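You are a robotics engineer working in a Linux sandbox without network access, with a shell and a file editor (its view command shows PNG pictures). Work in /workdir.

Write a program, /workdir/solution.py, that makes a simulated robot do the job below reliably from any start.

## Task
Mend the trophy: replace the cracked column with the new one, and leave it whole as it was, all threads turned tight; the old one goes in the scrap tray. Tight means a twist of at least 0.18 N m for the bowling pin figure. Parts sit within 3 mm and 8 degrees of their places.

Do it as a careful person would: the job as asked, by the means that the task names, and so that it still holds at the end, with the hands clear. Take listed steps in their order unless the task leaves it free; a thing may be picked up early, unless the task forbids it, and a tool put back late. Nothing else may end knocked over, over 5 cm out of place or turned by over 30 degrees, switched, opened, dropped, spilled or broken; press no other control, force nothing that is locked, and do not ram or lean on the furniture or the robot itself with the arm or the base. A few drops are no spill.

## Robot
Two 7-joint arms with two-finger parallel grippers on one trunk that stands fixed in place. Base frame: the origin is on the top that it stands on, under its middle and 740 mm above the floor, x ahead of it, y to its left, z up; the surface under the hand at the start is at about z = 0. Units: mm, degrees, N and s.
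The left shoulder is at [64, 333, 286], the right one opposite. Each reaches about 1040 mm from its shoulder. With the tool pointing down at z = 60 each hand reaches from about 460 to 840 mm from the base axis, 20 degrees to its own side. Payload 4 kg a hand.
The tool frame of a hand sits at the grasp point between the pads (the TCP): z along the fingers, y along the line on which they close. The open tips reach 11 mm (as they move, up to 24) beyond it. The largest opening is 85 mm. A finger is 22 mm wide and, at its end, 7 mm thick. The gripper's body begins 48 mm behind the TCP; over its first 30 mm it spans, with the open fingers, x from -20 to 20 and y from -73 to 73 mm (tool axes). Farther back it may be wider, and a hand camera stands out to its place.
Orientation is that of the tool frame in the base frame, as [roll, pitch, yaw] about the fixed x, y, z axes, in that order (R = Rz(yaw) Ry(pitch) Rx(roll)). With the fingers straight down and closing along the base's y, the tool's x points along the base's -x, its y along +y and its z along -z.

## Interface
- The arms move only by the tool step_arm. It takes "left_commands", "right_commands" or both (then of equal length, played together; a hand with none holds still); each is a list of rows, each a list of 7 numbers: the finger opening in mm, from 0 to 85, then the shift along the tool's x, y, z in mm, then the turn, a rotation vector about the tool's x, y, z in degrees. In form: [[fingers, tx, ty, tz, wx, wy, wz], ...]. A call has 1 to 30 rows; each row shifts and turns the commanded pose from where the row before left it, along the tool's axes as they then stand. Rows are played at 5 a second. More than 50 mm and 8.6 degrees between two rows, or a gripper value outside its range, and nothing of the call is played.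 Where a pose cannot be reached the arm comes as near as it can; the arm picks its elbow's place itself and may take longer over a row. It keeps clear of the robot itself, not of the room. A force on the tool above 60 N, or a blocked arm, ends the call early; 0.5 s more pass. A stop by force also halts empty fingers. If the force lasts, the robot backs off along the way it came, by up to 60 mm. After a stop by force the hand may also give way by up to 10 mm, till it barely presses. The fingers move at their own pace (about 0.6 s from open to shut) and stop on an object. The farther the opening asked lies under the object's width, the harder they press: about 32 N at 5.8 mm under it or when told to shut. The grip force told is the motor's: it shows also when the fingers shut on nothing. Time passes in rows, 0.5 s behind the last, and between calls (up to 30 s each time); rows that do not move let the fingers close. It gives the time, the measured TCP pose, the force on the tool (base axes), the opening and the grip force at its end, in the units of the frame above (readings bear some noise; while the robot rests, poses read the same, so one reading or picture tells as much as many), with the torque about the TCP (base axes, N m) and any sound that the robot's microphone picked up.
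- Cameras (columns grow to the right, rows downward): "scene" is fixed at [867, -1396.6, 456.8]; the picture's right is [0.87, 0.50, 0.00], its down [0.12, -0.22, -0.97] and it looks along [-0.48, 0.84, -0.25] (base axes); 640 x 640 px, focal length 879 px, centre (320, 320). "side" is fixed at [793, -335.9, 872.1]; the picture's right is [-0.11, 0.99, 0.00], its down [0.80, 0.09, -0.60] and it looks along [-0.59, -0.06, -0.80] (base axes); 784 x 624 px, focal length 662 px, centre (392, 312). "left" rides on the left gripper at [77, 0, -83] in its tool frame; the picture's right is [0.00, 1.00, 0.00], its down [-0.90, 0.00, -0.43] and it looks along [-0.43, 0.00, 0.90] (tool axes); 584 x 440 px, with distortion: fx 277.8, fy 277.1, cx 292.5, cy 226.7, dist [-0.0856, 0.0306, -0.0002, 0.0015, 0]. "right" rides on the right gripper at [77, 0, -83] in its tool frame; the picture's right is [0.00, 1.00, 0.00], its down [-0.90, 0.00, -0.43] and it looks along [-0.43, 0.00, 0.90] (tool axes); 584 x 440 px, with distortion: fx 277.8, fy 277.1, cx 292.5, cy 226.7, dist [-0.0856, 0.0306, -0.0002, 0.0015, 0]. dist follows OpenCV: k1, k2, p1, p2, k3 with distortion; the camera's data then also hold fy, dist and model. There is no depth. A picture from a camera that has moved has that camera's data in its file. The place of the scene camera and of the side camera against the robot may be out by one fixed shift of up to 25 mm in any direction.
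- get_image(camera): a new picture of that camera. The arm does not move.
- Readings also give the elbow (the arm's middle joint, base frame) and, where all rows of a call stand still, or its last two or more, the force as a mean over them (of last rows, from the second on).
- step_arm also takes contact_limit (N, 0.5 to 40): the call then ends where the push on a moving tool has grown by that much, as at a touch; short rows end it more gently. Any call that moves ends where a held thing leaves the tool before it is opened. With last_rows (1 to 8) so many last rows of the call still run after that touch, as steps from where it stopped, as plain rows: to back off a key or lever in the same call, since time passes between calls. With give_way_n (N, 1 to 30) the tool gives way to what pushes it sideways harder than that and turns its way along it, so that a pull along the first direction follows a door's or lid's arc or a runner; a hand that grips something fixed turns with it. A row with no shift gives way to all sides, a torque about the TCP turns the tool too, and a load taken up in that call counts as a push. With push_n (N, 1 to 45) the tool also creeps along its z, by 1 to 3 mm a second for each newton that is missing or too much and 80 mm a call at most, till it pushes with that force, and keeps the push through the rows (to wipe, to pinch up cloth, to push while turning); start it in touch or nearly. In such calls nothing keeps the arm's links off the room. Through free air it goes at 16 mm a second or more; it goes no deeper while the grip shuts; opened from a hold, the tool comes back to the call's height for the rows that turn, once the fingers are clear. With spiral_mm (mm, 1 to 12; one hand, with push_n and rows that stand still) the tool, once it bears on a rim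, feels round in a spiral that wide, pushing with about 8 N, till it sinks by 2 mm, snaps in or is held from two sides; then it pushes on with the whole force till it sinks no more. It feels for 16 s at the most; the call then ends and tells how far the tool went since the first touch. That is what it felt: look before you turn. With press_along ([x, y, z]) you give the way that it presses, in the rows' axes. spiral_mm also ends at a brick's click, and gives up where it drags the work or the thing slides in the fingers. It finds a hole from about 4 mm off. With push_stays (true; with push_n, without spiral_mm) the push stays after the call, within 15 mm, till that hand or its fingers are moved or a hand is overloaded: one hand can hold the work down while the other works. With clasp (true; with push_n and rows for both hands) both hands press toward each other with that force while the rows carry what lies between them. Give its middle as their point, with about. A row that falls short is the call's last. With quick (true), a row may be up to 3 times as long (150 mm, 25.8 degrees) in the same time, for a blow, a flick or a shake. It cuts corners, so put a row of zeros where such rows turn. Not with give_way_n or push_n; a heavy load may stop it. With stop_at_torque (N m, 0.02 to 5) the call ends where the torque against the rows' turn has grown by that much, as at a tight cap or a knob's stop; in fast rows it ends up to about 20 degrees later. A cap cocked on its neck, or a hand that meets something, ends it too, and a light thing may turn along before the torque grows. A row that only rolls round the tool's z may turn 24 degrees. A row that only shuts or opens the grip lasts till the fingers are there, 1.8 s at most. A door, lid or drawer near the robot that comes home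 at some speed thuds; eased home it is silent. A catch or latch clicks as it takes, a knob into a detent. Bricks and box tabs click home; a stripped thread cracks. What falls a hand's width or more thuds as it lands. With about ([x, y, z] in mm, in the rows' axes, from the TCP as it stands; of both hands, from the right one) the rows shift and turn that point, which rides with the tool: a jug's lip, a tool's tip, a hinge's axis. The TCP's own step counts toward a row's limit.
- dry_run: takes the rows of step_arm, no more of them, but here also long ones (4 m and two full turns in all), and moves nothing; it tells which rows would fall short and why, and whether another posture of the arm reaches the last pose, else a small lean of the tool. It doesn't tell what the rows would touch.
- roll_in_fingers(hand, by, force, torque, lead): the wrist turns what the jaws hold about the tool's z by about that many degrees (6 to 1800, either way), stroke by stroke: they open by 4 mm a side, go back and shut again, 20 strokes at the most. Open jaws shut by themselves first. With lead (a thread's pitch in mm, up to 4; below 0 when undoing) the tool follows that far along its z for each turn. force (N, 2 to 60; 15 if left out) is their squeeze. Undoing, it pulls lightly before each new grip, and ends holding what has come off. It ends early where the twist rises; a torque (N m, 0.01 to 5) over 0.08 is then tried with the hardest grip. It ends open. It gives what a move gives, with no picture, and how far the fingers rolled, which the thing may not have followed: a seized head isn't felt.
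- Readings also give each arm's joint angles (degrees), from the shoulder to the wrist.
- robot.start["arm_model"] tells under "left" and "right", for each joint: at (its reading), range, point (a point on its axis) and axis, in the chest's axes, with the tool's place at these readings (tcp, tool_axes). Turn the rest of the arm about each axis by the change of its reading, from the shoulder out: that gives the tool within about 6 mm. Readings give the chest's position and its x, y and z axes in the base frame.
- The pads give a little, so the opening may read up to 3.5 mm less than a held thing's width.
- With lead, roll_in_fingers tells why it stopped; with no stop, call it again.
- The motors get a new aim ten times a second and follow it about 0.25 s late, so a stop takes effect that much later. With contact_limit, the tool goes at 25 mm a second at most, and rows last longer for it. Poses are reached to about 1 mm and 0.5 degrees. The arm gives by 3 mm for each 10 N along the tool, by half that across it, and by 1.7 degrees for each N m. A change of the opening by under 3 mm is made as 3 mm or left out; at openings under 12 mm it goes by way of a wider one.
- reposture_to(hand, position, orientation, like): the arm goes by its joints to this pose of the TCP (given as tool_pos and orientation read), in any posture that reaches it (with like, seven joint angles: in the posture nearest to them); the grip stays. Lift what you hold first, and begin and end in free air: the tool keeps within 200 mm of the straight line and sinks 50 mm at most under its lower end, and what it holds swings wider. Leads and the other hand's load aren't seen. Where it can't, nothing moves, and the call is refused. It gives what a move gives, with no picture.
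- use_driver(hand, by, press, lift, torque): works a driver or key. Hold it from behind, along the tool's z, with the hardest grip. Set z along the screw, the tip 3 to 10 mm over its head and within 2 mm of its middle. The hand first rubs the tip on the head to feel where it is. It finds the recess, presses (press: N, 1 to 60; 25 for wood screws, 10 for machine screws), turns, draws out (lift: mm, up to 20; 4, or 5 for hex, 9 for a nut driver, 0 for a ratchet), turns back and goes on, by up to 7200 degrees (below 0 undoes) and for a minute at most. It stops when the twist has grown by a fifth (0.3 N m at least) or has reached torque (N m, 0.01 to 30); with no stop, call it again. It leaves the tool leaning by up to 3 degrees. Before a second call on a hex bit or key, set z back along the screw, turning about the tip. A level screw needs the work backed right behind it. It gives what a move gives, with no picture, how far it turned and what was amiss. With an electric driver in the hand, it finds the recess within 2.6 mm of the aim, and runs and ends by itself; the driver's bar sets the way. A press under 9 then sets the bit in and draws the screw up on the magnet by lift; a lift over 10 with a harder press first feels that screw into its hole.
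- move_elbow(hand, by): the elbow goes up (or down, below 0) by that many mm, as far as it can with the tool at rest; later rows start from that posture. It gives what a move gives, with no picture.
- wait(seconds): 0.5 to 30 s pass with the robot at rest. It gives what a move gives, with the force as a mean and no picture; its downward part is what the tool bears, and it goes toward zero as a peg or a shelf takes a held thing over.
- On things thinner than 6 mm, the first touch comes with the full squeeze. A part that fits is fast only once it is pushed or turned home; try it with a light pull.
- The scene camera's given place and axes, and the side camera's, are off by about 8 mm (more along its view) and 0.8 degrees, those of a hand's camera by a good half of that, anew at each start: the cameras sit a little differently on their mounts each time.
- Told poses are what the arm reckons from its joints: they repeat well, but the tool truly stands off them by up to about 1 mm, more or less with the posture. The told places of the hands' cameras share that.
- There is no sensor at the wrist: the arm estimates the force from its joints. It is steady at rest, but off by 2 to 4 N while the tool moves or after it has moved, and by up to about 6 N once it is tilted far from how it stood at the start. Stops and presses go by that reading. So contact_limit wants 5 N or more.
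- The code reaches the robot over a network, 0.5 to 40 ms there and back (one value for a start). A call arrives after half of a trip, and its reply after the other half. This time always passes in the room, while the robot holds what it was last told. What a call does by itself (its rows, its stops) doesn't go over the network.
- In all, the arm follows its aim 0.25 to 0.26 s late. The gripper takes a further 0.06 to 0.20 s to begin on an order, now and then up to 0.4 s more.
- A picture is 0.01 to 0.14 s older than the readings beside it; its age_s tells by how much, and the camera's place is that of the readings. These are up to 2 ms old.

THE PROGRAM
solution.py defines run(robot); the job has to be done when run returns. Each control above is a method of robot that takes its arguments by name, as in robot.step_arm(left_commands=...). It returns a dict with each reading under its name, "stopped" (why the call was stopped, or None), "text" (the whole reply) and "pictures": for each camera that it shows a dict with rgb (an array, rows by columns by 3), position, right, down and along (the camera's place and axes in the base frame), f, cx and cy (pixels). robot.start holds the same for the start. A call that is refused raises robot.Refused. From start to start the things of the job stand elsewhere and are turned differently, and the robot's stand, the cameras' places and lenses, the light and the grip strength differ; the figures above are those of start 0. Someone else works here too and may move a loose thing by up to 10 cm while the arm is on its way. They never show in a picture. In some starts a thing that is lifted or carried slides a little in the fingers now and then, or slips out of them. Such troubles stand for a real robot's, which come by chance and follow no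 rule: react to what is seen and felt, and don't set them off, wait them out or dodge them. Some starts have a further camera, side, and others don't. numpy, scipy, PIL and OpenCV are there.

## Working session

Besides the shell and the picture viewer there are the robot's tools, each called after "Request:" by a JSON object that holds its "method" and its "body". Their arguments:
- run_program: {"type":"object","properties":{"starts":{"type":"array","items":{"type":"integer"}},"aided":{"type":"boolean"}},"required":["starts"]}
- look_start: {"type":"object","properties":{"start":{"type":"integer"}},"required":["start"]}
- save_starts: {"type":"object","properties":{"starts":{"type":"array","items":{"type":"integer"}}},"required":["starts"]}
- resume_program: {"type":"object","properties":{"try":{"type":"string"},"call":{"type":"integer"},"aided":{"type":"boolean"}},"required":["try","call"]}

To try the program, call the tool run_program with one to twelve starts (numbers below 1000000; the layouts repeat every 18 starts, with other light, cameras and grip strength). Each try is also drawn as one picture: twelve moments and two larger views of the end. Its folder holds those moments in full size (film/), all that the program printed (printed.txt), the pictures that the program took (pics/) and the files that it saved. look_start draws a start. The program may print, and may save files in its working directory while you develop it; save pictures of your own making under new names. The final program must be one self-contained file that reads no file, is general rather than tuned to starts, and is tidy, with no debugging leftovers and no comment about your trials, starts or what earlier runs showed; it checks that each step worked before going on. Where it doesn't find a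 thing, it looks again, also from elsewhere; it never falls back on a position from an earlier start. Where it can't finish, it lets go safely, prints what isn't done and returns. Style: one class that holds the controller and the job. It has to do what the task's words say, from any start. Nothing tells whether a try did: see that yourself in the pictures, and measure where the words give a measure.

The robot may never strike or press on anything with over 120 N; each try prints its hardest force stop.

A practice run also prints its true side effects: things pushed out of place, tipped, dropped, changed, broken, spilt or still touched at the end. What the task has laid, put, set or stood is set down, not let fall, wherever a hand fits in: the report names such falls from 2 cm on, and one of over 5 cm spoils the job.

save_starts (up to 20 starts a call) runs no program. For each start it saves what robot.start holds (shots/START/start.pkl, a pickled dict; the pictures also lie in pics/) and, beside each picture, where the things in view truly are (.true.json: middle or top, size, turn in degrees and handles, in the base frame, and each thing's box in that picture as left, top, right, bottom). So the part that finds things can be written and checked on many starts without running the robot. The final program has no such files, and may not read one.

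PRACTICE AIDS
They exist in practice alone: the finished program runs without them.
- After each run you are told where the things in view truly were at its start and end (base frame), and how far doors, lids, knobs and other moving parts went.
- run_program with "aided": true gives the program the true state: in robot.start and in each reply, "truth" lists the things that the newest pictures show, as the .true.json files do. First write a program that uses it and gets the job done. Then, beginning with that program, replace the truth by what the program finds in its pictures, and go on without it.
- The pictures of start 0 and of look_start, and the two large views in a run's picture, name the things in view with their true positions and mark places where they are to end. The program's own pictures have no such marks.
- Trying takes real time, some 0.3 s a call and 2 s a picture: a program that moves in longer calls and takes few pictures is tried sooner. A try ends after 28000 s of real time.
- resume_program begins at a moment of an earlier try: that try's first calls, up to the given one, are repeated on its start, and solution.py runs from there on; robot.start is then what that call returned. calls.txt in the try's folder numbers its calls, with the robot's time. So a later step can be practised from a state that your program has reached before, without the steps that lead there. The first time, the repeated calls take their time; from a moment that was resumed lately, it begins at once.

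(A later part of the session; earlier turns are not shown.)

```bash
cd /workdir && cat parts/50_control.py parts/70_plan.py
```

```text
class Setback(RuntimeError):
    """A step went wrong in a way that may be made good by looking again and trying anew."""


class TrophyMender:
    """Drives both arms, keeps track of the things on the table, and does the job."""

    def __init__(self, robot):
        self.robot = robot
        self.reading = robot.start
        self.random = np.random.default_rng(0)
        chest = np.array(robot.start["chest position"])
        self.shoulder, self.first_joint_sense = {}, {}
        for hand in HANDS:
            model = robot.start["arm_model"][hand]
            self.shoulder[hand] = chest + [*model["point"][0][:2], model["point"][1][2]]
            self.first_joint_sense[hand] = np.sign(model["axis"][0][2])
        self.opening = dict.fromkeys(HANDS, 85.0)
        self.aim = {hand: self.tool(hand) for hand in HANDS}     # the commanded poses
        self.things = {}            # name: pose
        self.stack = ["cracked column", "tier", "riser", "figure"]
        self.load = {}              # hand: (name, pose of the part in the tool frame)
        self.lost = set()           # things that have to be searched for
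        self.wall = None            # (normal toward the robot, offset)
        self.working = None         # the hand that moved a part last

    # --------------------------------------------------------------------------------- readings

    def call(self, control, **arguments):
        reply = getattr(self.robot, control)(**arguments)
        if "clock" in reply:
            self.reading = reply
        return reply

    def sense(self, hand, name):
        return np.array(self.reading[f"{hand}_{name}"])

    def tool(self, hand):
        return frame(self.sense(hand, "tool_pos"), *self.sense(hand, "orientation")[::-1])

    @staticmethod
    def other(hand):
        return HANDS[1 - HANDS.index(hand)]

    def poses_of(self, hand, states):
        bearing, radius, height, spin, tilt = np.moveaxis(np.asarray(states, float), -1, 0)
        position = self.shoulder[hand] * [1, 1, 0] + direction(bearing) * radius[..., None] + height[..., None] * UP
        return frame(position, bearing + spin, -tilt, 180)

    def states_of(self, hand, poses):
        out = poses[..., :3, 3] - self.shoulder[hand] * [1, 1, 0]
        yaw = heading(poses[..., :3, 1]) + 90
        tilt = np.degrees(np.arctan2(poses[..., 2, 0], -poses[..., 2, 2]))
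        return np.stack([heading(out), length(out[..., :2]), out[..., 2], wrap(yaw - heading(out)), tilt], -1)

    def state(self, hand):
        """The hand's state, with its spin counted the way that its last joint is wound."""
        state = self.states_of(hand, self.tool(hand))
        wound = self.first_joint_sense[hand] * self.sense(hand, "joint angles")[6]
        state[3] = wound + wrap(state[3] - wound)
        return state

    # -------------------------------------------------------------------------------- clearance

    def balls_now(self, hand):
        tool, shoulder = self.tool(hand), self.shoulder[hand]
        bearing = self.first_joint_sense[hand] * self.sense(hand, "joint angles")[0]
        arm = arm_balls(shoulder, self.sense(hand, "elbow"), tool[:3, 3] - WRIST_TO_TCP * tool[:3, 2], bearing)
        return np.vstack([arm, carried(tool, hand_balls(self.opening[hand]))])

    def balls_at(self, hand, poses):
        return np.concatenate([posture(self.shoulder[hand], poses)[0], carried(poses, hand_balls(85))], -2)

    def room(self, balls, skip=()):
        """Least distance from the things on the table, for each set of balls."""
        least = np.full(balls.shape[:-2], np.inf)
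        lifted = [name for name, _ in self.load.values()]
        for name, pose in self.things.items():
            if name not in skip and name not in lifted:
                for middle, half, is_round in BLOCKS[name]:
                    distance = block_distance(balls[..., :3], pose @ middle, np.array(half), is_round)
                    least = np.minimum(least, (distance - balls[..., 3]).min(-1))
        return least

    def slack(self, hand, poses, opening=85.0, load=None, skip=(), avoid=None, margin=5.0):
        """How much a hand can spare at each pose: in reach, from the robot, the wall and the things.

        The other arm counts as it stands, unless `avoid` gives the balls to take in its stead.
        """
        shoulder = self.shoulder[hand]
        arm, _, _, spare = posture(shoulder, poses)
        gripper = carried(poses, hand_balls(85))
        end = carried(poses, hand_balls(opening))
        spare = np.where((end[..., 2] - end[..., 3]).min(-1) < 0, -1, 2 * spare)
        if load is not None:
            held = carried(poses @ load[1], load_balls(load[0]))
            end, gripper = np.concatenate([end, held], -2), np.concatenate([gripper, held], -2)
        avoid = self.balls_now(self.other(hand)) if avoid is None else avoid
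        fixed = np.vstack([MAST, pedestal_balls(self.shoulder[self.other(hand)]), avoid])
        moving = np.concatenate([arm, gripper], -2)
        robot = np.min([gap_between(moving, fixed), gap_between(gripper, pedestal_balls(shoulder)),
                        gap_between(gripper, arm[..., :8, :])], 0)
        least = [spare, robot - ROBOT_MARGIN, self.room(end, skip) - margin, self.room(arm[..., 10:, :]) - 25]
        if self.wall is not None:
            normal, offset = self.wall
            least.append((moving[..., :3] @ normal - offset - moving[..., 3]).min(-1) - WALL_MARGIN)
        return np.min(least, 0)

    # ----------------------------------------------------------------------------------- motion

    def rows(self, hand, poses):
        steps = step_between(np.concatenate([self.aim[hand][None], poses[:-1]]), poses)
        return np.c_[np.full(len(steps), self.opening[hand]), steps].tolist()

    def play(self, hand, rows, **limits):
        """Play rows; returns why they were stopped, or None."""
        for first in range(0, len(rows), 30):
            stopped = self.call("step_arm", **{f"{hand}_commands": rows[first:first + 30]}, **limits)["stopped"]
            self.follow(hand, rows[first:first + 30], stopped)
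            if hand in self.load and not self.grips(hand, self.load[hand][0]):
                raise Setback(f"the {self.load.pop(hand)[0]} has slipped out of the {hand} hand")
            if stopped:
                return stopped
        return None

    def follow(self, hand, rows, stopped):
        """Keep count of the commanded pose. Each move ends a little off it, so readings are only blended in."""
        aim = self.aim[hand]
        for row in rows:
            aim = aim @ nudge(np.array(row[1:]))
        if stopped or self.miss(hand, aim) > 3:
            self.aim[hand] = self.tool(hand)
        elif np.any(np.array(rows)[:, 1:]):
            self.aim[hand] = aim @ nudge(0.25 * step_between(aim, self.tool(hand)))

    def grips(self, hand, name):
        return -5 < self.sense(hand, "finger_gap") - PARTS[name][0] < 4

    def miss(self, hand, pose):
        """How far the hand is from a pose; a degree counts as 3 mm."""
        step = step_between(self.tool(hand), pose)
        return max(length(step[:3]), 3 * length(step[3:]))

    def slide(self, hand, pose, pace=25.0, **limits):
        """Go straight to a pose, by `pace` mm a row; returns why the move was stopped, or None."""
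        start = self.aim[hand]
        step = step_between(start, pose)
        count = int(max(length(step[:3]) / pace, length(step[3:]) / 8)) + 1
        poses = np.array([start @ nudge(step * (row + 1) / count) for row in range(count)])
        stopped = self.play(hand, self.rows(hand, poses), **limits)
        if not stopped and self.miss(hand, pose) > 6:
            raise Setback(f"the {hand} hand fell short of its aim")
        return stopped

    def settle(self, hand, pose):
        if length(step_between(self.aim[hand], pose) * [1, 1, 0.5, 2, 2, 1]) > 0.7:
            self.slide(hand, pose)

    def set_fingers(self, hand, opening):
        self.opening[hand] = float(opening)
        self.play(hand, [[self.opening[hand], 0, 0, 0, 0, 0, 0]])

    def sample_leg(self, hand, a, b, pace):
        """States from a (left out) to b, about `pace` mm of any part of the hand apart."""
        change = abs(b - a)
        sweep = np.radians(change[0]) * (max(a[1], b[1]) + 100) + length(change[1:3]) + 1.7 * change[3] + 4 * change[4]
        return np.linspace(a, b, int(sweep / pace) + 2)[1:]

    def route(self, hand, goal, tries):
        """States of a free way to the goal, or None; later tries keep farther off and use more way points."""
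        start, load = self.state(hand), self.load.get(hand)
        opening = PARTS[load[0]][0] if load else self.opening[hand]

        def slack(states):
            return self.slack(hand, self.poses_of(hand, states), opening, load, margin=22) - 4 - 5 * (tries % 3)

        def effort(a, b):
            change = abs(b - a)
            return 30 + max(np.hypot(np.radians(change[0]) * (a[1] + b[1]) / 2, length(change[1:3])),
                            4 * change[3], 5 * change[4]) + change[2] / 4

        nodes = []
        for height in max(start[2], goal[2]) + np.array([0, 40, 90, 150, 220, 300]):
            for state in (start, goal, (start + goal) / 2):
                nodes += [[*state[:2], height, *state[3:]], [state[0], np.clip(state[1], 300, 560), height, *state[3:]]]
            nodes += [[*start[:2], height, *goal[3:]], [*goal[:2], height, *start[3:]]]
        low, high = min(start[0], goal[0]) - 40, max(start[0], goal[0]) + 40
        nodes = np.vstack([nodes, self.random.uniform([low, 200, 150, -120, -25], [high, 650, 560, 120, 25],
                                                      (120 * (1 + tries), 5))])
        nodes = np.vstack([start, goal, nodes[slack(nodes) >= 0]])
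        floor = np.minimum(slack(nodes), 1) - 1.5
        queue, came_from = [(0.0, 0.0, 0, 0)], {}
        for _ in range(2500):
            if not queue:
                break
            _, cost, node, parent = heapq.heappop(queue)
            if node in came_from:
                continue
            if node != parent:
                leg = self.sample_leg(hand, nodes[parent], nodes[node], 15)
                ramp = np.arange(1, len(leg) + 1)
                allowed = np.minimum(np.minimum(floor[parent] + 0.3 * ramp, floor[node] + 0.3 * ramp[::-1] - 0.3), -0.5)
                if (slack(leg) < allowed).any():
                    continue
            came_from[node] = parent
            if node == 1:
                way = [1]
                while way[0] != 0:
                    way.insert(0, came_from[way[0]])
                return nodes[way]
            for onward in range(1, len(nodes)):
                if onward not in came_from:
                    so_far = cost + effort(nodes[node], nodes[onward])
                    heapq.heappush(queue, (so_far + 1.5 * effort(nodes[onward], goal), so_far, onward, node))
        return None

    def leg_poses(self, hand, a, b, pace):
        """One pose for each row of a leg, eased in and out."""
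        dense = self.poses_of(hand, np.linspace(a, b, 41))
        steps = step_between(dense[:-1], dense[1:])
        rows = 40 * max(length(steps[:, :3]).max() / pace, length(steps[:, 3:]).max() / 8.0)
        speeds = np.r_[0.5, np.ones(max(int(np.ceil(rows)) - 1, 0)), 0.5]
        return self.poses_of(hand, a + np.outer(np.cumsum(speeds) / speeds.sum(), b - a))

    def travel(self, hand, pose):
        """Bring the hand to a pose in free air, round whatever is in the way."""
        goal = self.states_of(hand, pose)
        for tries in range(6):
            way = self.route(hand, goal, tries)
            if way is None:
                continue
            pace = 30 if hand in self.load else 45
            poses = np.concatenate([self.leg_poses(hand, a, b, pace) for a, b in zip(way[:-1], way[1:])])
            coarse = poses[::-1][::len(poses) // 30 + 1][::-1]
            if "fall short" in self.call("dry_run", **{f"{hand}_commands": self.rows(hand, coarse)})["text"]:
                self.raise_elbow(hand)
                continue
            stopped = self.play(hand, self.rows(hand, poses))
            if stopped:
                raise Setback(f"the {hand} hand was stopped on its way ({stopped})")
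            if self.miss(hand, pose) < 6:
                self.raise_elbow(hand)
                return
        raise RuntimeError(f"the {hand} hand finds no free way")

    def raise_elbow(self, hand):
        """Bring an elbow that has swung aside back to where the plans expect it."""
        elbow = posture(self.shoulder[hand], self.tool(hand))[1]
        if length(elbow - self.sense(hand, "elbow")) > 90:
            self.call("move_elbow", hand=hand, by=float(elbow[2] - self.sense(hand, "elbow")[2] + 10))

    def untwist(self, hand):
        """Bring an arm whose hand is high in free air into the posture that the plans expect."""
        if abs(self.sense(hand, "joint angles")[2]) > 20:
            joints = posture(self.shoulder[hand], self.tool(hand))[2]
            joints[::2] *= self.first_joint_sense[hand]
            self.call("reposture_to", hand=hand, position=self.sense(hand, "tool_pos").tolist(),
                      orientation=self.sense(hand, "orientation").tolist(), like=joints.tolist())
            self.aim[hand] = self.tool(hand)

    def make_way(self, hand, poses):
        """Park the other arm clear of this hand at the given poses, and of the way between them."""
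        idle = self.other(hand)
        states = self.states_of(hand, poses)
        states = np.vstack([self.sample_leg(hand, a, b, 120) for a, b in zip(np.vstack([self.state(hand), states]), states)])
        swept = self.balls_at(hand, self.poses_of(hand, np.vstack([states, states + [0, 0, 100, 0, 0]]))).reshape(-1, 4)
        exact = self.balls_at(hand, poses).reshape(-1, 4)

        def merit(balls):
            return np.minimum(gap_between(balls, exact), 30) * 4 + np.minimum(gap_between(balls[..., 5:, :], swept), 70)

        spots = grid(np.arange(-150, 151, 15), [260, 400, 520], [400], [0], [0])
        spots = spots[self.slack(idle, self.poses_of(idle, spots), margin=40) > 10]
        merits = np.array([merit(balls) for balls in self.balls_at(idle, self.poses_of(idle, spots))])
        if merit(self.balls_now(idle)) < merits.max() - 20:
            best = np.argmax(merits - 0.05 * abs(spots[:, 0] - self.state(idle)[0]))
            self.travel(idle, self.poses_of(idle, spots[best]))

    # --------------------------------------------------------------------------------- planning

    def seat(self, name):
        return self.things["base"] @ frame([0, 0, SEATS[name]])

    @staticmethod
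    def clearing_height(name, on_rod):
        """How far the hand must rise from a part's place before it may go sideways, with the part or without."""
        return max(ROD_TOP - SEATS[name] + 28 if on_rod else 0, 90 if name == "figure" else 65)

    def reach_merit(self, hand, name, places, grasp, where):
        """How well the hand can hold a part at each of some places, and rise from there."""
        skip = [name] + {"rod": ["base"] + self.stack, "tray": ["tray"], "aside": []}[where]
        load = (name, np.linalg.inv(grasp))
        poses = places @ grasp
        least = np.where(abs(poses[:, 2, 1]) < 0.05, 22.0, -1.0)
        for height in np.array([0, 0.5, 1]) * self.clearing_height(name, where == "rod"):
            alive = least >= 0
            slack = self.slack(hand, shifted(poses[alive], height * UP), opening_for(name), load, skip, MAST[:1])
            least[alive] = np.minimum(least[alive], slack)
        return np.where(least < 0, -np.inf, least - abs(self.states_of(hand, poses)[:, 3]) / 40)

    def holds(self, name):
        """The ways to hold a part: (hand, tilt)."""
        if name == "figure":
            return [(hand, 0) for hand in HANDS]
        return [(hand, tilt) for hand in HANDS for tilt in range(-40, 41, 10)]

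    def picks(self, name):
        """For each hold that reaches a part: its merit, and its best turn about the part's axis."""
        picks, turns = {}, symmetries(name)
        for hand, tilt in self.holds(name):
            merits = self.reach_merit(hand, name, self.things[name] @ turns, upright_grasp(name, tilt), self.where(name))
            if merits.max() > -np.inf:
                picks[hand, tilt] = (merits.max() - abs(tilt) / 4 + 3 * (hand == self.working), turns[merits.argmax()])
        if not picks:
            raise RuntimeError(f"no hand can take the {name}")
        return picks

    def drops(self, name, target, picks):
        """For each hold that reaches the target: its merit, and the best place there, turned to the camera."""
        if target == "rod":
            places = self.seat(name) @ symmetries(name)
        else:
            spots = frame(grid([0, -25, 25], [0, -15, 15], [TRAY_FLOOR]))
            places = (self.things["tray"] @ spots[:, None] @ symmetries(name)).reshape(-1, 4, 4)
        drops = {}
        for hand, tilt in self.holds(name):
            merits = self.reach_merit(hand, name, places, upright_grasp(name, tilt), target) - abs(tilt) / 8
            if target == "tray":
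                merits -= length(places[:, :2, 3] - self.things["tray"][:2, 3]) / 5
            elif (hand, tilt) in picks:
                as_it_was = np.linalg.inv(self.seat(name) @ picks[hand, tilt][1]) @ places
                merits += 8 * (abs(heading(as_it_was[:, :3, 0])) < 5)
            if merits.max() > -np.inf:
                drops[hand, tilt] = (merits.max(), places[merits.argmax()])
        if not drops:
            raise RuntimeError(f"no hand can bring the {name} to the {target}")
        return drops

    def free_spots(self, name):
        """Bare places on the table for a part, the best first, and what speaks against each."""
        spots, from_edge = self.bare_table()
        probes = np.c_[spots + 20 * UP, np.zeros(len(spots))][:, None]
        robot = np.vstack([MAST] + [pedestal_balls(self.shoulder[hand]) for hand in HANDS])
        room = np.minimum(self.room(probes, skip=[name]), gap_between(probes, robot))
        cost = length(spots - self.things[name][:3, 3] * [1, 1, 0]) / 25
        cost += np.maximum(120 - room, 0) / 3 + np.maximum(170 - from_edge, 0) / 6
        order = [index for index in np.argsort(cost) if room[index] > 55 and from_edge[index] > 60]
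        return spots[order], cost[order]

    def plan_move(self, name, target, picks):
        """Choose the hold and the end place for taking a part to "rod", "tray" or "aside".

        Where no hold reaches both ends, the plan ends at a spot from which another can go on.
        """
        def plan(hold, place, where):
            turn = picks[hold][1]
            return Plan(hold[0], hold[1], turn, turn @ upright_grasp(name, hold[1]), place @ np.linalg.inv(turn), where)

        def best(options):
            return sorted(options, key=lambda hold: -options[hold][0])[:3]

        drops = {} if target == "aside" else self.drops(name, target, picks)
        direct = {hold: (picks[hold][0] + drops[hold][0],) for hold in picks if hold in drops}
        if direct:
            return plan(best(direct)[0], drops[best(direct)[0]][1], target)
        spots, costs = self.free_spots(name)
        chosen = (-np.inf,)
        for first in range(0, len(spots), 40):
            places = frame(spots[first:first + 40, None], np.arange(0, 360, 30))

            def merits_of(hand, tilt):
                merits = self.reach_merit(hand, name, places.reshape(-1, 4, 4), upright_grasp(name, tilt), "aside")
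                return merits.reshape(places.shape[:2])

            onward = np.max([merits_of(*hold).max(1) + drops[hold][0] for hold in best(drops)], 0) if drops else 0
            for hold in best(picks):
                merits = merits_of(*hold) + (picks[hold][0] + onward - costs[first:first + 40])[:, None]
                if merits.max() > chosen[0]:
                    chosen = (merits.max(), hold, places[np.unravel_index(merits.argmax(), merits.shape)])
            if len(chosen) > 1 and first >= 40:
                break
        if len(chosen) == 1:
            raise RuntimeError(f"there is no place to set the {name} down")
        return plan(chosen[1], chosen[2], "aside")

    def screwing_range(self):
        """The hand that can turn the figure farthest in a stroke, and its lowest and highest spin there."""
        chosen = (-np.inf,)
        spins = np.arange(-SPIN_LIMIT + 5, SPIN_LIMIT, 5.0)
        for hand in HANDS:
            state = self.states_of(hand, self.seat("figure") @ upright_grasp("figure", 0))
            states = np.array([[[*state[:2], state[2] + rise, spin, 0] for spin in spins] for rise in (0, 45)])
            slack = self.slack(hand, self.poses_of(hand, states), 45, None, ["base"] + self.stack, MAST[:1]).min(0)
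            for run in np.split(np.arange(len(spins)), np.flatnonzero(np.diff(slack > 2)) + 1):
                merit = spins[run[-1]] - spins[run[0]] + 3 * min(np.median(slack[run]), 25)
                if slack[run[0]] > 2 and len(run) > 8 and merit > chosen[0]:
                    chosen = (merit, hand, spins[run[0]], spins[run[-1]])
        if len(chosen) == 1:
            raise RuntimeError("no hand can turn the figure")
        return chosen[1:]
```

```bash
cd /workdir && cat parts/80_job.py dev/common.py dev/truthlib.py dev/truth.py dev/survey.py
```

```text
    # ------------------------------------------------------------------------- taking and placing

    def where(self, name):
        if name in self.stack:
            return "rod"
        inside = abs(np.linalg.inv(self.things["tray"]) @ self.things[name][:, 3])[:2] < [70, 60]
        return "tray" if inside.all() else "aside"

    def rise(self, hand, height, **limits):
        return self.slide(hand, shifted(self.aim[hand], height * UP), **limits)

    def reach_for(self, hand, name, grasp):
        """Bring the open hand round a part, by sight."""
        expected = self.things[name]
        height = self.clearing_height(name, name in self.stack)
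        self.set_fingers(hand, opening_for(name))
        self.travel(hand, shifted(expected @ grasp, height * UP))
        self.check_place(hand, name, expected)
        self.settle(hand, shifted(self.things[name] @ grasp, height * UP))
        try:
            if self.slide(hand, self.things[name] @ grasp, contact_limit=TOUCH + 2):
                raise Setback(f"the {hand} hand touched something on its way down to the {name}")
            self.check_place(hand, name, expected)
        except Setback:
            self.rise(hand, height)
            raise
        self.settle(hand, self.things[name] @ grasp)

    def check_place(self, hand, name, expected):
        """Look at a thing, and see that it still is about where the plan has it."""
        if not self.look(hand, name):
            self.lost.add(name)
            raise Setback(f"the {name} is not where it was")
        step = step_between(expected, self.things[name])
        if length(step[:3]) > 12 or length(step[3:]) > 10:
            raise Setback(f"the {name} has been moved")

    def take(self, hand, name, grasp):
        """Grip a part and lift it clear."""
        height = self.clearing_height(name, name in self.stack)
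        self.reach_for(hand, name, grasp)
        start = self.aim[hand]
        self.set_fingers(hand, 0)
        if self.grips(hand, name):
            self.load[hand] = (name, np.linalg.inv(grasp))
            if not (self.rise(hand, 8, pace=1.6, contact_limit=TOUCH) or self.rise(hand, height - 8, contact_limit=TOUCH + 2)):
                if name in self.stack:
                    self.stack.remove(name)
                return
            self.slide(hand, start, contact_limit=TOUCH + 2)
            del self.load[hand]
        self.set_fingers(hand, opening_for(name))
        self.rise(hand, height)
        raise Setback(f"the {name} did not come up")

    def holding(self, hand, place):
        """The tool's pose that brings its load to a place."""
        return place @ np.linalg.inv(self.load[hand][1])

    def lower(self, hand, place):
        """Let the load down until it bears; returns how high above its place that is."""
        goal = self.holding(hand, place)
        if not self.slide(hand, shifted(goal, 4 * UP), contact_limit=TOUCH + 2):
            self.slide(hand, shifted(goal, -5 * UP), pace=1.2, contact_limit=TOUCH)
        return self.tool(hand)[2, 3] - goal[2, 3]

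    def thread_on(self, hand, name, place):
        """Bring the load's hole over the rod; where it bears on the rod's tip, try round about."""
        over_tip = self.holding(hand, shifted(place, (ROD_TOP - place[2, 3]) * UP))
        offsets = [np.zeros(3)] + [radius * direction(angle) for radius in (1.5, 3) for angle in np.arange(0, 360, 90 / radius)]
        for offset in offsets:
            aim = shifted(over_tip, offset)
            self.slide(hand, shifted(aim, 3 * UP), contact_limit=TOUCH + 2)
            self.settle(hand, shifted(aim, 3 * UP))
            self.slide(hand, shifted(aim, -5 * UP), pace=1.2, contact_limit=TOUCH)
            if self.tool(hand)[2, 3] < aim[2, 3] - 3.3:
                return shifted(place, offset)
            self.slide(hand, shifted(aim, 3 * UP))
        raise Setback(f"the {name} does not go over the rod")

    def put(self, name, plan):
        """Carry the load to its place, set it down there and let go."""
        hand, anchor = plan.hand, {"rod": "base", "tray": "tray"}.get(plan.where)
        height = self.clearing_height(name, plan.where == "rod")
        place = plan.place
        self.travel(hand, shifted(self.holding(hand, place), height * UP))
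        self.look_at_load(hand)
        if anchor:
            expected = self.things[anchor]
            self.check_place(hand, anchor, expected)
            place = self.things[anchor] @ np.linalg.inv(expected) @ place
        self.settle(hand, shifted(self.holding(hand, place), height * UP))
        if plan.where == "rod":
            place = shifted(place, THREAD_LENGTH * (name == "figure") * UP)
            short = self.lower(hand, self.thread_on(hand, name, place))
        else:
            short = self.lower(hand, place)
        if short > 3:
            self.slide(hand, shifted(self.holding(hand, place), height * UP))
            raise Setback(f"something keeps the {name} {short:.0f} mm above its place")
        del self.load[hand]
        self.things[name] = place
        if plan.where == "rod":
            self.stack.append(name)
        self.set_fingers(hand, opening_for(name))
        self.rise(hand, height)
        self.check_place(hand, name, place)

    def move(self, name, target):
        """Take a part to "rod", "tray" or "aside", making good what goes wrong on the way."""
        plan = None
        for _ in range(10):
            try:
                self.find_lost()
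                if plan and plan.hand in self.load:
                    plan = self.plan_move(name, target, {(plan.hand, plan.tilt): (0, plan.turn)})
                elif self.where(name) == target and plan:
                    return
                else:
                    plan = self.plan_move(name, target, self.picks(name))
                    self.begin_with(plan.hand, np.array([self.things[name], plan.place]) @ plan.grasp)
                    self.take(plan.hand, name, plan.grasp)
                self.put(name, plan)
            except Setback as setback:
                print(f"Trying again: {setback}.")
                if not self.load:
                    self.lost.add(name)
        raise RuntimeError(f"the {name} could not be taken to its place")

    def begin_with(self, hand, poses):
        """Get a hand ready to work at some poses."""
        self.working = hand
        self.make_way(hand, poses)
        self.calibrate(hand)

    # ----------------------------------------------------------------------------------- screwing

    def over_figure(self, hand, spin, turns_out):
        """The pose for turning the figure when it stands so many turns off its seat."""
        state = self.states_of(hand, self.seat("figure") @ upright_grasp("figure", 0))
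        return self.poses_of(hand, [*state[:2], state[2] + THREAD_PITCH * turns_out, spin, 0])

    def roll(self, hand, spin, pace, lead=0.0, **limits):
        """Turn the hand about its own axis to a spin, rising by `lead` mm for each turn to the left."""
        turn = spin - self.state(hand)[3]
        count = int(abs(turn) / pace) + 1
        row = [self.opening[hand], 0, 0, -lead * turn / 360 / count, 0, 0, -turn / count]
        return self.play(hand, [row] * count, **limits)

    def regrip(self, hand, spin, turns_out):
        """Open, wind the hand back, centre it on the figure by sight and grip again."""
        self.set_fingers(hand, opening_for("figure") - 4)
        self.roll(hand, spin, 12)
        self.check_place(hand, "base", self.things["base"])
        self.settle(hand, self.over_figure(hand, spin, turns_out))
        self.set_fingers(hand, 0)
        if not self.grips(hand, "figure"):
            raise Setback("the figure is not between the fingers")

    def begin_screwing(self, hand, spin, turns_out):
        pose = self.over_figure(hand, spin, turns_out)
        self.begin_with(hand, pose[None])
        self.reach_for(hand, "figure", np.linalg.inv(self.things["figure"]) @ pose)

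    def unscrew(self):
        """Turn the figure off its thread; it then stands loose on the rod."""
        hand, low, high = self.screwing_range()
        self.begin_screwing(hand, low, 0)
        turns = 0.0
        while turns < THREAD_LENGTH / THREAD_PITCH + 0.9:
            self.regrip(hand, low, min(turns, THREAD_LENGTH))
            if turns == 0:
                self.roll(hand, low + 25, 4)
            self.roll(hand, high, 12, THREAD_PITCH)
            turns += (self.state(hand)[3] - low) / 360
        self.things["figure"] = shifted(self.seat("figure"), THREAD_LENGTH * UP)
        self.set_fingers(hand, opening_for("figure"))
        self.rise(hand, self.clearing_height("figure", True))

    def screw(self):
        """Turn the figure down its thread and tight."""
        hand, low, high = self.screwing_range()
        turns = THREAD_LENGTH / THREAD_PITCH
        self.begin_screwing(hand, high, turns)
        while turns > -4:
            self.regrip(hand, high, max(turns, 0))
            stopped = self.roll(hand, low, 12 if turns > 1.5 else 5, THREAD_PITCH, stop_at_torque=TWIST_AIM)
            turns -= (high - self.state(hand)[3]) / 360
            if stopped:
                gripped = self.call("wait", seconds=0.6)[f"{hand}_moment"][2]
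                self.set_fingers(hand, opening_for("figure") - 4)
                twist = gripped - self.call("wait", seconds=0.6)[f"{hand}_moment"][2]
                print("twist", twist, turns)
                if twist > TIGHT + 0.05:
                    break
        self.things["figure"] = self.seat("figure")
        self.set_fingers(hand, opening_for("figure"))
        self.rise(hand, self.clearing_height("figure", True))

    # ------------------------------------------------------------------------------------ the job

    def mend(self):
        self.survey()
        self.unscrew()
        for name in ("figure", "riser", "tier"):
            self.move(name, "aside")
        self.move("cracked column", "tray")
        for name in ("new column", "tier", "riser", "figure"):
            self.move(name, "rod")
        self.screw()
import sys, pickle, time, os, traceback, copy
np.set_printoptions(precision=1, suppress=True, linewidth=200)
NAMES = {'trophy base': 'base', 'column': 'new column', 'marble tier': 'tier', 'trophy riser': 'riser', 'bowling pin figure': 'figure',
         'cracked column': 'cracked column', 'trophy leaflet': 'leaflet', 'scrap tray': 'tray', 'column ring': 'ring'}


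def say(*a):
    print(*a, flush=True); print(*a, file=sys.__stdout__, flush=True)


class Logged(TrophyMender):
    @classmethod
    def resumed(cls, robot, run, shot):
        first = pickle.load(open(f'/workdir/runs/{run}/start.pkl', 'rb'))
        now = robot.wait(seconds=0.5)
        robot.start = {**first, **now}
        self = cls(robot)
        d = pickle.load(open(f'/workdir/runs/{run}/v{shot:03d}.pkl', 'rb'))
        self.things, self.stack, self.load, self.opening, self.truth = d['things'], d['stack'], d['load'], d['opening'], d['known']
        for key, value in (d.get('more') or {}).items(): setattr(self, key, value)
        self.calibrated = set(HANDS)
        return self

    def __init__(self, robot):
        sys.stdout = open('log.txt', 'w')
        self.count, self.truth, self.raw, self.t0, self.shots = 0, {}, {}, time.time(), 0
        super().__init__(robot)
        self.note(robot.start)
        pickle.dump({k: v for k, v in robot.start.items()}, open('start.pkl', 'wb'))

    def note(self, reply):
        self.seen = []
        for t in reply.get('truth') or []:
            if t['name'] in NAMES:
                name = NAMES[t['name']]
                if 'centre' in t:
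                    self.truth[name] = frame([*t['centre'][:2], t['foot_top_z'][0]], t['yaw']); self.raw[name] = t; self.seen.append(name)
                elif name == 'tray':
                    self.truth[name] = frame([*t['top'][:2], 0], t['yaw']); self.seen.append(name)

    def call(self, control, **arguments):
        reply = super().call(control, **arguments)
        self.count += 1
        self.note(reply)
        hand = arguments.get('hand') or next((h for h in HANDS if f'{h}_commands' in arguments), None)
        rows = arguments.get(f'{hand}_commands')
        line = f'  #{self.count} {control[:6]} {(hand or arguments.get("camera") or "-")[:1]} n{len(rows) if rows else 0} ' + ' '.join(f'{k}={v}' for k, v in arguments.items() if 'commands' not in k and k not in ('hand', 'camera'))
        if control == 'dry_run':
            if 'fall short' in reply['text']:
                print(line, reply['text'][:400].replace('\n', ' | '), flush=True)
        elif hand and 'clock' in reply:
            off = length(posture(self.shoulder[hand], self.tool(hand))[1] - self.sense(hand, 'elbow'))
            extra = {k: v for k, v in reply.items() if not k.startswith(('left_', 'right_', 'chest')) and k not in ('text', 'pictures', 'truth', 'clock') and v is not None and 'joints allow' not in k}
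            print(line, f't{reply["clock"]:.0f}/{time.time() - self.t0:.0f}', self.sense(hand, 'tool_pos'), 'st', self.state(hand)[3:], 'F', self.sense(hand, 'wrist_force'), 'Mz', self.sense(hand, 'moment')[2],
                  'gap', self.sense(hand, 'finger_gap'), self.sense(hand, 'grip_force'), f'elb {off:.0f}', extra or '', flush=True)
        elif control == 'get_image':
            cam = arguments['camera']; pic = dict(reply['pictures'][cam]); pic['rgb'] = cv2.imencode('.png', pic['rgb'])[1]
            self.shots += 1
            pickle.dump(dict(pic=pic, cam=cam, call=self.count, read={k: v for k, v in self.reading.items() if k not in ('pictures', 'arm_model', 'truth')}, truth=reply.get('truth'),
                             known=dict(self.truth), things=dict(self.things), stack=list(self.stack), load=dict(self.load), opening=dict(self.opening),
                             mount=copy.deepcopy(getattr(self, 'mount', None)), where=[f.name for f in traceback.extract_stack()[-6:-1]]), open(f'v{self.shots:03d}.pkl', 'wb'))
            print(line, f'v{self.shots:03d}', flush=True)
        return reply
class Truth(Logged):
    def snap(self, hand):
        self.call('get_image', camera=hand)

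    def survey(self):
        for hand in sorted(HANDS, key=lambda hand: abs(self.tool(hand)[1, 3])):
            post = self.states_of(hand, frame([260, 0.42 * self.shoulder[hand][1], 470], roll=180))
            post[3] = np.clip(self.state(hand)[3], -120, 120)
            self.travel(hand, self.poses_of(hand, post))
            self.untwist(hand)
        for hand in HANDS:
            post = self.state(hand); post[4] = 0
            for spin in np.sign(post[3]) * np.array([120, 0, -120]):
                post[3] = spin
                if self.miss(hand, self.poses_of(hand, post)) > 6: self.travel(hand, self.poses_of(hand, post))
                self.snap(hand)
        self.things = {k: v for k, v in self.truth.items() if k != 'ring'}
        self.things.setdefault('leaflet', frame([-190, -200, 0], 90))
        self.calibrated = set()
        yaw = heading(self.things['leaflet'][:3, 0])
        T = frame([-50, -230, 0], 90) if yaw > 0 else frame([280, 170, 0], -90) if self.things['base'][1, 3] > 50 else frame([325, -325, 0], -45)
        self.wall = (-T[:3, 1], -T[:3, 1] @ T[:3, 3] - 390)
        cells = grid(np.arange(-600, 601, 25), np.arange(-350, 351, 25), [0])
        self.cells = apply(T, cells), 370 - abs(cells[:, 1])
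        print({k: (v[:3, 3], round(heading(v[:3, 0]))) for k, v in self.things.items()})

    def bare_table(self):
        return self.cells

    def calibrate(self, hand):
        if hand in self.calibrated: return
        self.calibrated.add(hand)
        state = self.states_of(hand, frame(self.things['base'][:3, 3], roll=180))
        views = np.array([[*state[:2], z, spin, 0] for z, spin in ((340, -110), (340, 0), (340, 110))])
        if self.state(hand)[3] > 0: views = views[::-1]
        self.make_way(hand, self.poses_of(hand, views))
        for pose in self.poses_of(hand, views):
            if self.slack(hand, pose[None])[0] > 3:
                self.travel(hand, pose); self.snap(hand)

    def update(self, name):
        new = self.truth[name].copy()
        old = self.things[name]
        if name in PARTS:
            yaw = heading(old[:3, 0]) + (wrap(heading(new[:3, 0]) - heading(old[:3, 0]), 90) if name == 'tier' else 0)
            new = frame(new[:3, 3], yaw)
            if self.raw[name]['tilt'] > 10: say('LYING', self.raw[name]); raise SystemExit
        for part in self.stack * (name == 'base'):
            self.things[part] = new @ np.linalg.inv(old) @ self.things[part]
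        self.things[name] = new

    def look(self, hand, name):
        self.snap(hand)
        if name in self.stack:
            print('   stack', name, self.raw[name]['centre'], self.raw[name]['tilt'], self.raw[name]['yaw'], 'base', self.raw['base']['centre'], self.raw['base']['yaw'])
            name = 'base'
        if name not in self.seen: print('not in view', name); return False
        self.update(name)
        return True

    def look_at_load(self, hand):
        self.snap(hand)
        name, pose = self.load[hand]
        t = self.raw[name]
        expected = apply(self.tool(hand) @ pose, [[0, 0, PARTS[name][1] / 2]])[0]
        print('   in hand', name, name in self.seen, 'off', t['centre'] - expected, 'tilt', t['tilt'])
        if name in self.seen and length(t['centre'] - expected) > 1.6:
            self.load[hand] = (name, np.linalg.inv(self.tool(hand)) @ shifted(self.tool(hand) @ pose, t['centre'] - expected))

    def find_lost(self):
        while self.lost:
            name = self.lost.pop()
            for cam in ('scene', 'left', 'right'): self.snap(cam)
            say('LOST', name, self.raw.get(name))
            if name not in self.stack: self.update(name)

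    def plan_move(self, name, target, picks):
        plan = super().plan_move(name, target, picks)
        print('PLAN', name, target, plan.hand, plan.tilt, plan.where, plan.place[:3, 3], flush=True)
        return plan


#include truthlib
def run(robot):
    m = Truth(robot)
    try:
        m.mend()
    except (RuntimeError, SystemExit) as e:
        print(traceback.format_exc()); say('GAVE UP', e)
    m.snap('scene')
    for t in m.raw.values(): print(t['name'], t['centre'], t['yaw'], t['tilt'], flush=True)
def run(robot):
    m = Logged(robot); m.working = None
    def snap(h): m.call('get_image', camera=h)
    for hand in sorted(HANDS, key=lambda hand: abs(m.tool(hand)[1, 3])):
        post = m.states_of(hand, frame([260, 0.42 * m.shoulder[hand][1], 470], roll=180))
        post[3] = np.clip(m.state(hand)[3], -120, 120)
        m.travel(hand, m.poses_of(hand, post))
    for hand in HANDS:
        post = m.state(hand); post[4] = 0
        for spin in np.sign(post[3]) * np.array([120, 0, -120]):
            post[3] = spin
            if m.miss(hand, m.poses_of(hand, post)) > 6: m.travel(hand, m.poses_of(hand, post))
            snap(hand)
    print({k: (v[:3, 3], round(heading(v[:3, 0]))) for k, v in m.truth.items()})
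```

View /workdir/start0/pics/000_side.png

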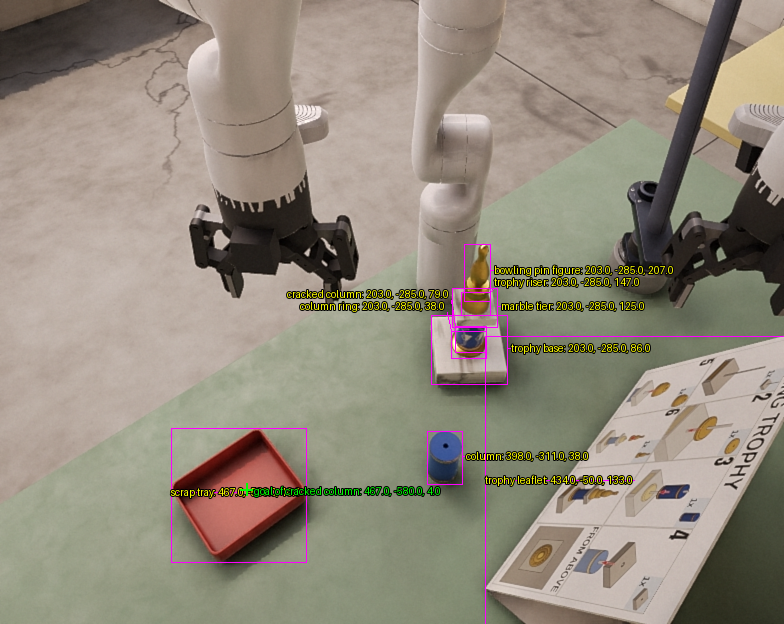

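View /workdir/start0/pics/000_scene.png

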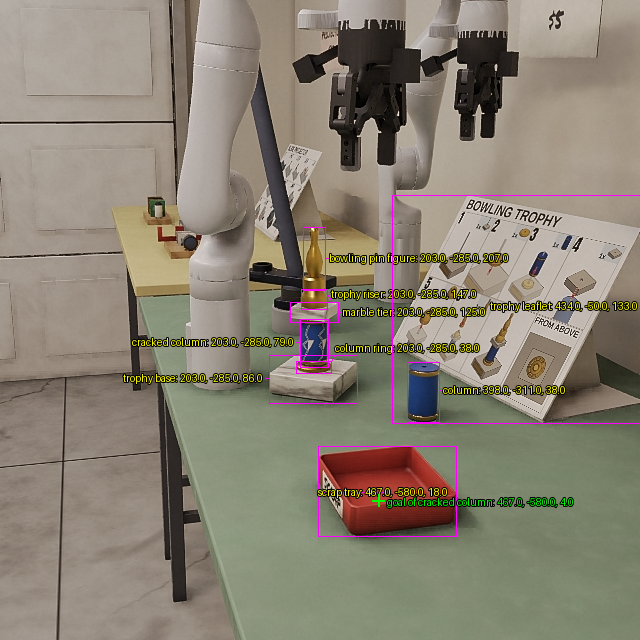

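```bash
cd /workdir && ls runs; cat lib.py | head -80; cat mont.py; cat shots/0/pics/*side*.true.json | head -c 3000; ls shots/0 shots/0/pics; cat dev/exp_torque.py; nproc; free -g
```

```text
002_start0
004_start6
005_start6
006_start6
007_start6
008_start6
009_start6
010_start10
010_start2
010_start6
010_start7
011_start15
012_start15
013_start15
import numpy as np, pickle, time
from scipy.spatial.transform import Rotation as Rot
np.set_printoptions(precision=2, suppress=True, linewidth=160)
def rotm(axis, ang):
    x, y, z = axis
    K = np.array([[0, -z, y], [z, 0, -x], [-y, x, 0]])
    ang = np.asarray(ang)[..., None, None]
    return np.eye(3) + np.sin(ang) * K + (1 - np.cos(ang)) * (K @ K)
def tool(yaw, tilt=0, roll=0):
    "tool x (camera side) heads toward yaw; tilt>0 swings the fingers toward the camera side"
    return Rot.from_euler('xyz', [180 + roll, -tilt, yaw], degrees=True).as_matrix()
def zero_model(start, hand):
    m = start['arm_model'][hand]; c = np.array(start['chest position'])
    R = np.eye(3); t = np.zeros(3); P = []; A = []
    for i in range(7):
        a = np.array(m['axis'][i]); a /= np.linalg.norm(a); p = np.array(m['point'][i])
        P.append(R @ p + t + c); A.append(R @ a)
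        Ri = rotm(a, -np.radians(m['at'][i])); t = t + R @ (p - Ri @ p); R = R @ Ri
    return dict(P=np.array(P), A=np.array(A), tcp=R @ np.array(m['tcp']) + t + c, R=R @ np.array(m['tool_axes']).T, lim=np.array(m['range']))
def fk(m, q):
    q = np.radians(np.atleast_2d(q)); n = len(q)
    R = np.tile(np.eye(3), (n, 1, 1)); t = np.zeros((n, 3)); Rs = []; ts = []
    for i in range(7):
        Ri = rotm(m['A'][i], q[:, i]); p = m['P'][i]
        t = t + np.einsum('nij,nj->ni', R, p - Ri @ p); R = R @ Ri
        Rs.append(R); ts.append(t)
    return np.stack(Rs, 1), np.stack(ts, 1), R @ m['tcp'] + t, R @ m['R']
def ik(m, p, Rt, q0, it=40):
    q = np.array(np.atleast_2d(q0), float)
    for _ in range(it):
        Rs, ts, tp, tR = fk(m, q)
        e = np.c_[(p - tp), 300 * Rot.from_matrix(Rt @ tR.transpose(0, 2, 1)).as_rotvec()]
        a = np.einsum('nkij,kj->nki', Rs, m['A']); o = np.einsum('nkij,kj->nki', Rs, m['P']) + ts
        J = np.concatenate([np.cross(a, tp[:, None] - o), 300 * a], 2)
        dq = np.einsum('nki,ni->nk', J, np.linalg.solve(J.transpose(0, 2, 1) @ J + 100 * np.eye(6), e[..., None])[..., 0])
        dq *= np.minimum(1, 0.4 / (np.abs(dq).max(1, keepdims=True) + 1e-9))
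        q = np.clip(q + np.degrees(dq), m['lim'][:, 0], m['lim'][:, 1])
    return q, np.linalg.norm(e, axis=1)
class Dev:
    def __init__(s, robot):
        s.r = robot; s.last = robot.start; s.gap = {h: 85 for h in ('left', 'right')}; s.n = 0
        st = robot.start if 'arm_model' in robot.start else pickle.load(open('/workdir/shots/0/start.pkl', 'rb'))
        s.m = {h: zero_model(st, h) for h in s.gap}
        if 'clock' not in s.last: s.call('wait', seconds=0.5)
        s.truth = {}; s.note(robot.start)
    def note(s, r):
        for t in r.get('truth') or []:
            if 'centre' in t: s.truth[t['name']] = t
    def call(s, name, **k):
        r = getattr(s.r, name)(**k)
        if 'clock' in r: s.last = r
        if hasattr(s, 'truth'): s.note(r)
        return r
    def show(s, tag, h, r=None):
        r = r or s.last
        extra = {k: v for k, v in r.items() if not k.startswith(('left_', 'right_', 'chest')) and k not in ('text', 'pictures', 'truth', 'clock') and v is not None and 'joints allow' not in k}
        print(tag, 't', r.get('clock'), *[r.get(f'{h}_{k}') for k in ('tool_pos', 'orientation', 'wrist_force', 'moment', 'finger_gap', 'grip_force', 'joint angles')], extra, flush=True)
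    def pose(s, h):
        return np.array(s.last[h + '_tool_pos']), Rot.from_euler('xyz', s.last[h + '_orientation'], degrees=True).as_matrix()
    def rows(s, h, p, R, step=45, turn=8, start=None):
        p0, R0 = start or s.pose(h)
        w = Rot.from_matrix(R0.T @ R).as_rotvec(degrees=True); d = np.array(p) - p0
        n = int(max(1, np.ceil(np.linalg.norm(d) / step), np.ceil(np.linalg.norm(w) / turn)))
        out = []
        for i in range(n):
            Ri = R0 @ Rot.from_rotvec(w * i / n, degrees=True).as_matrix()
            out.append([s.gap[h], *map(float, Ri.T @ d / n), *map(float, w / n)])
        return out
    def move(s, h, p, R=None, gap=None, step=45, turn=8, **k):
        if gap is not None: s.gap[h] = gap
        rows = s.rows(h, p, s.pose(h)[1] if R is None else R, step, turn)
        for i in range(0, len(rows), 30):
            r = s.call('step_arm', **{h + '_commands': rows[i:i + 30]}, **k)
            if r['stopped']: break
        return r
    def grip(s, h, gap, n=1):
        s.gap[h] = gap
        return s.call('step_arm', **{h + '_commands': [[gap, 0, 0, 0, 0, 0, 0]] * n})
    def seed(s, h, p, R):
        m = s.m[h]; w = np.array(p) - 310 * R[:, 2] - m['P'][1]
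import cv2,sys,numpy as np
def mont(files,out,cols=3,w=None):
    ims=[cv2.imread(f) if isinstance(f,str) else f for f in files]
    ims=[i for i in ims if i is not None]
    if w: ims=[cv2.resize(i,(w,int(i.shape[0]*w/i.shape[1])),interpolation=cv2.INTER_AREA if w<i.shape[1] else cv2.INTER_CUBIC) for i in ims]
    H=max(i.shape[0] for i in ims);W=max(i.shape[1] for i in ims)
    rows=(len(ims)+cols-1)//cols
    M=np.zeros((rows*H,cols*W,3),np.uint8)
    for k,i in enumerate(ims):
        M[k//cols*H:k//cols*H+i.shape[0],k%cols*W:k%cols*W+i.shape[1]]=i
    cv2.imwrite(out,M)
if __name__=='__main__':
    mont(sys.argv[4:],sys.argv[1],int(sys.argv[2]),int(sys.argv[3]) or None)
{"time_s": 0.0, "things": [{"name": "trophy base", "centre": [203.0, -285.0, 86.0], "size": [105.0, 105.0, 172.0], "yaw": -81.0, "tilt": 0, "foot_top_z": [0.0, 173.0], "box": [431, 315, 507, 384]}, {"name": "column ring", "centre": [203.0, -285.0, 38.0], "size": [54.0, 54.0, 8.0], "yaw": -81.0, "tilt": 0, "foot_top_z": [34.0, 42.0], "box": [451, 331, 486, 358]}, {"name": "column", "centre": [398.0, -311.0, 38.0], "size": [42.0, 42.0, 75.0], "yaw": -107.0, "tilt": 0, "foot_top_z": [0.0, 75.0], "box": [427, 431, 462, 484]}, {"name": "marble tier", "centre": [203.0, -285.0, 125.0], "size": [56.0, 56.0, 16.0], "yaw": -81.0, "tilt": 0, "foot_top_z": [117.0, 133.0], "box": [452, 288, 497, 327]}, {"name": "trophy riser", "centre": [203.0, -285.0, 147.0], "size": [40.0, 40.0, 28.0], "yaw": -81.0, "tilt": 0, "foot_top_z": [133.0, 161.0], "box": [461, 292, 490, 315]}, {"name": "bowling pin figure", "centre": [203.0, -285.0, 207.0], "size": [34.0, 34.0, 92.0], "yaw": -81.0, "tilt": 0, "foot_top_z": [161.0, 253.0], "box": [464, 244, 490, 301]}, {"name": "cracked column", "centre": [203.0, -285.0, 79.0], "size":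 [42.0, 42.0, 75.0], "yaw": -81.0, "tilt": 0, "foot_top_z": [42.0, 117.0], "box": [455, 326, 486, 352]}, {"name": "scrap tray", "top": [467.0, -580.0, 4.0], "size": [128.0, 108.0], "yaw": -45.0}, {"name": "trophy leaflet", "centre": [434.0, -50.0, 133.0], "size": [420.0, 193.0, 265.0], "yaw": -35.0, "tilt": 0, "foot_top_z": [0.0, 265.0], "box": [485, 336, 784, 624]}, {"name": "scrap tray", "centre": [467.0, -580.0, 18.0], "size": [140.0, 120.0, 35.0], "yaw": -45.0, "tilt": 0, "foot_top_z": [0.0, 35.0], "box": [171, 428, 306, 562]}]}shots/0:
pics
start.pkl

shots/0/pics:
000_left.json
000_left.png
000_left.true.json
000_right.json
000_right.png
000_right.true.json
000_scene.json
000_scene.png
000_scene.true.json
000_side.json
000_side.png
000_side.true.json
#include truthlib
def run(robot):
    m = Truth.resumed(robot, '011_start15', 12); hand = 'right'
    def rel(): return wrap(m.raw['figure']['yaw'] - m.raw['base']['yaw'])
    def spin(): return m.state(hand)[3]
    m.roll(hand, 0, 12); m.snap(hand); m.set_fingers(hand, 0)
    def steps(n, by):
        out = []
        for k in range(n):
            m.play(hand, [[0, 0, 0, 0, 0, 0, -by]])
            out.append(f"{spin():.0f}/{rel():.0f}/{m.raw['base']['yaw']:.0f}:{m.sense(hand, 'moment')[2]:.2f}")
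        say(' '.join(out))
    steps(14, 3); m.snap(hand); say(rel())
    for cycle in range(2):
        steps(16, -4); m.snap(hand); say(rel())
        a = m.call('wait', seconds=0.6)[hand + '_moment'][2]; m.set_fingers(hand, 41); m.snap(hand)
        say('open', a, m.call('wait', seconds=0.6)[hand + '_moment'][2], rel()); m.set_fingers(hand, 0); m.snap(hand); say('regrip', rel())
        steps(13, 4); m.snap(hand); say(rel())
    for torque in (0.2, 0.3):
        r = m.call('roll_in_fingers', hand=hand, by=120, force=20, torque=torque, lead=1); m.snap(hand)
        say(torque, rel(), m.raw['base']['yaw'], {k: v for k, v in r.items() if not k.startswith(('left_', 'right_', 'chest')) and k not in ('text', 'pictures', 'truth')}, m.state(hand))
        m.aim[hand] = m.tool(hand); m.set_fingers(hand, 0); steps(12, 4); m.snap(hand); say(rel())
2
               total        used        free      shared  buff/cache   available
Mem:               3           0           3           0           0           3
Swap:              0           0           0
```

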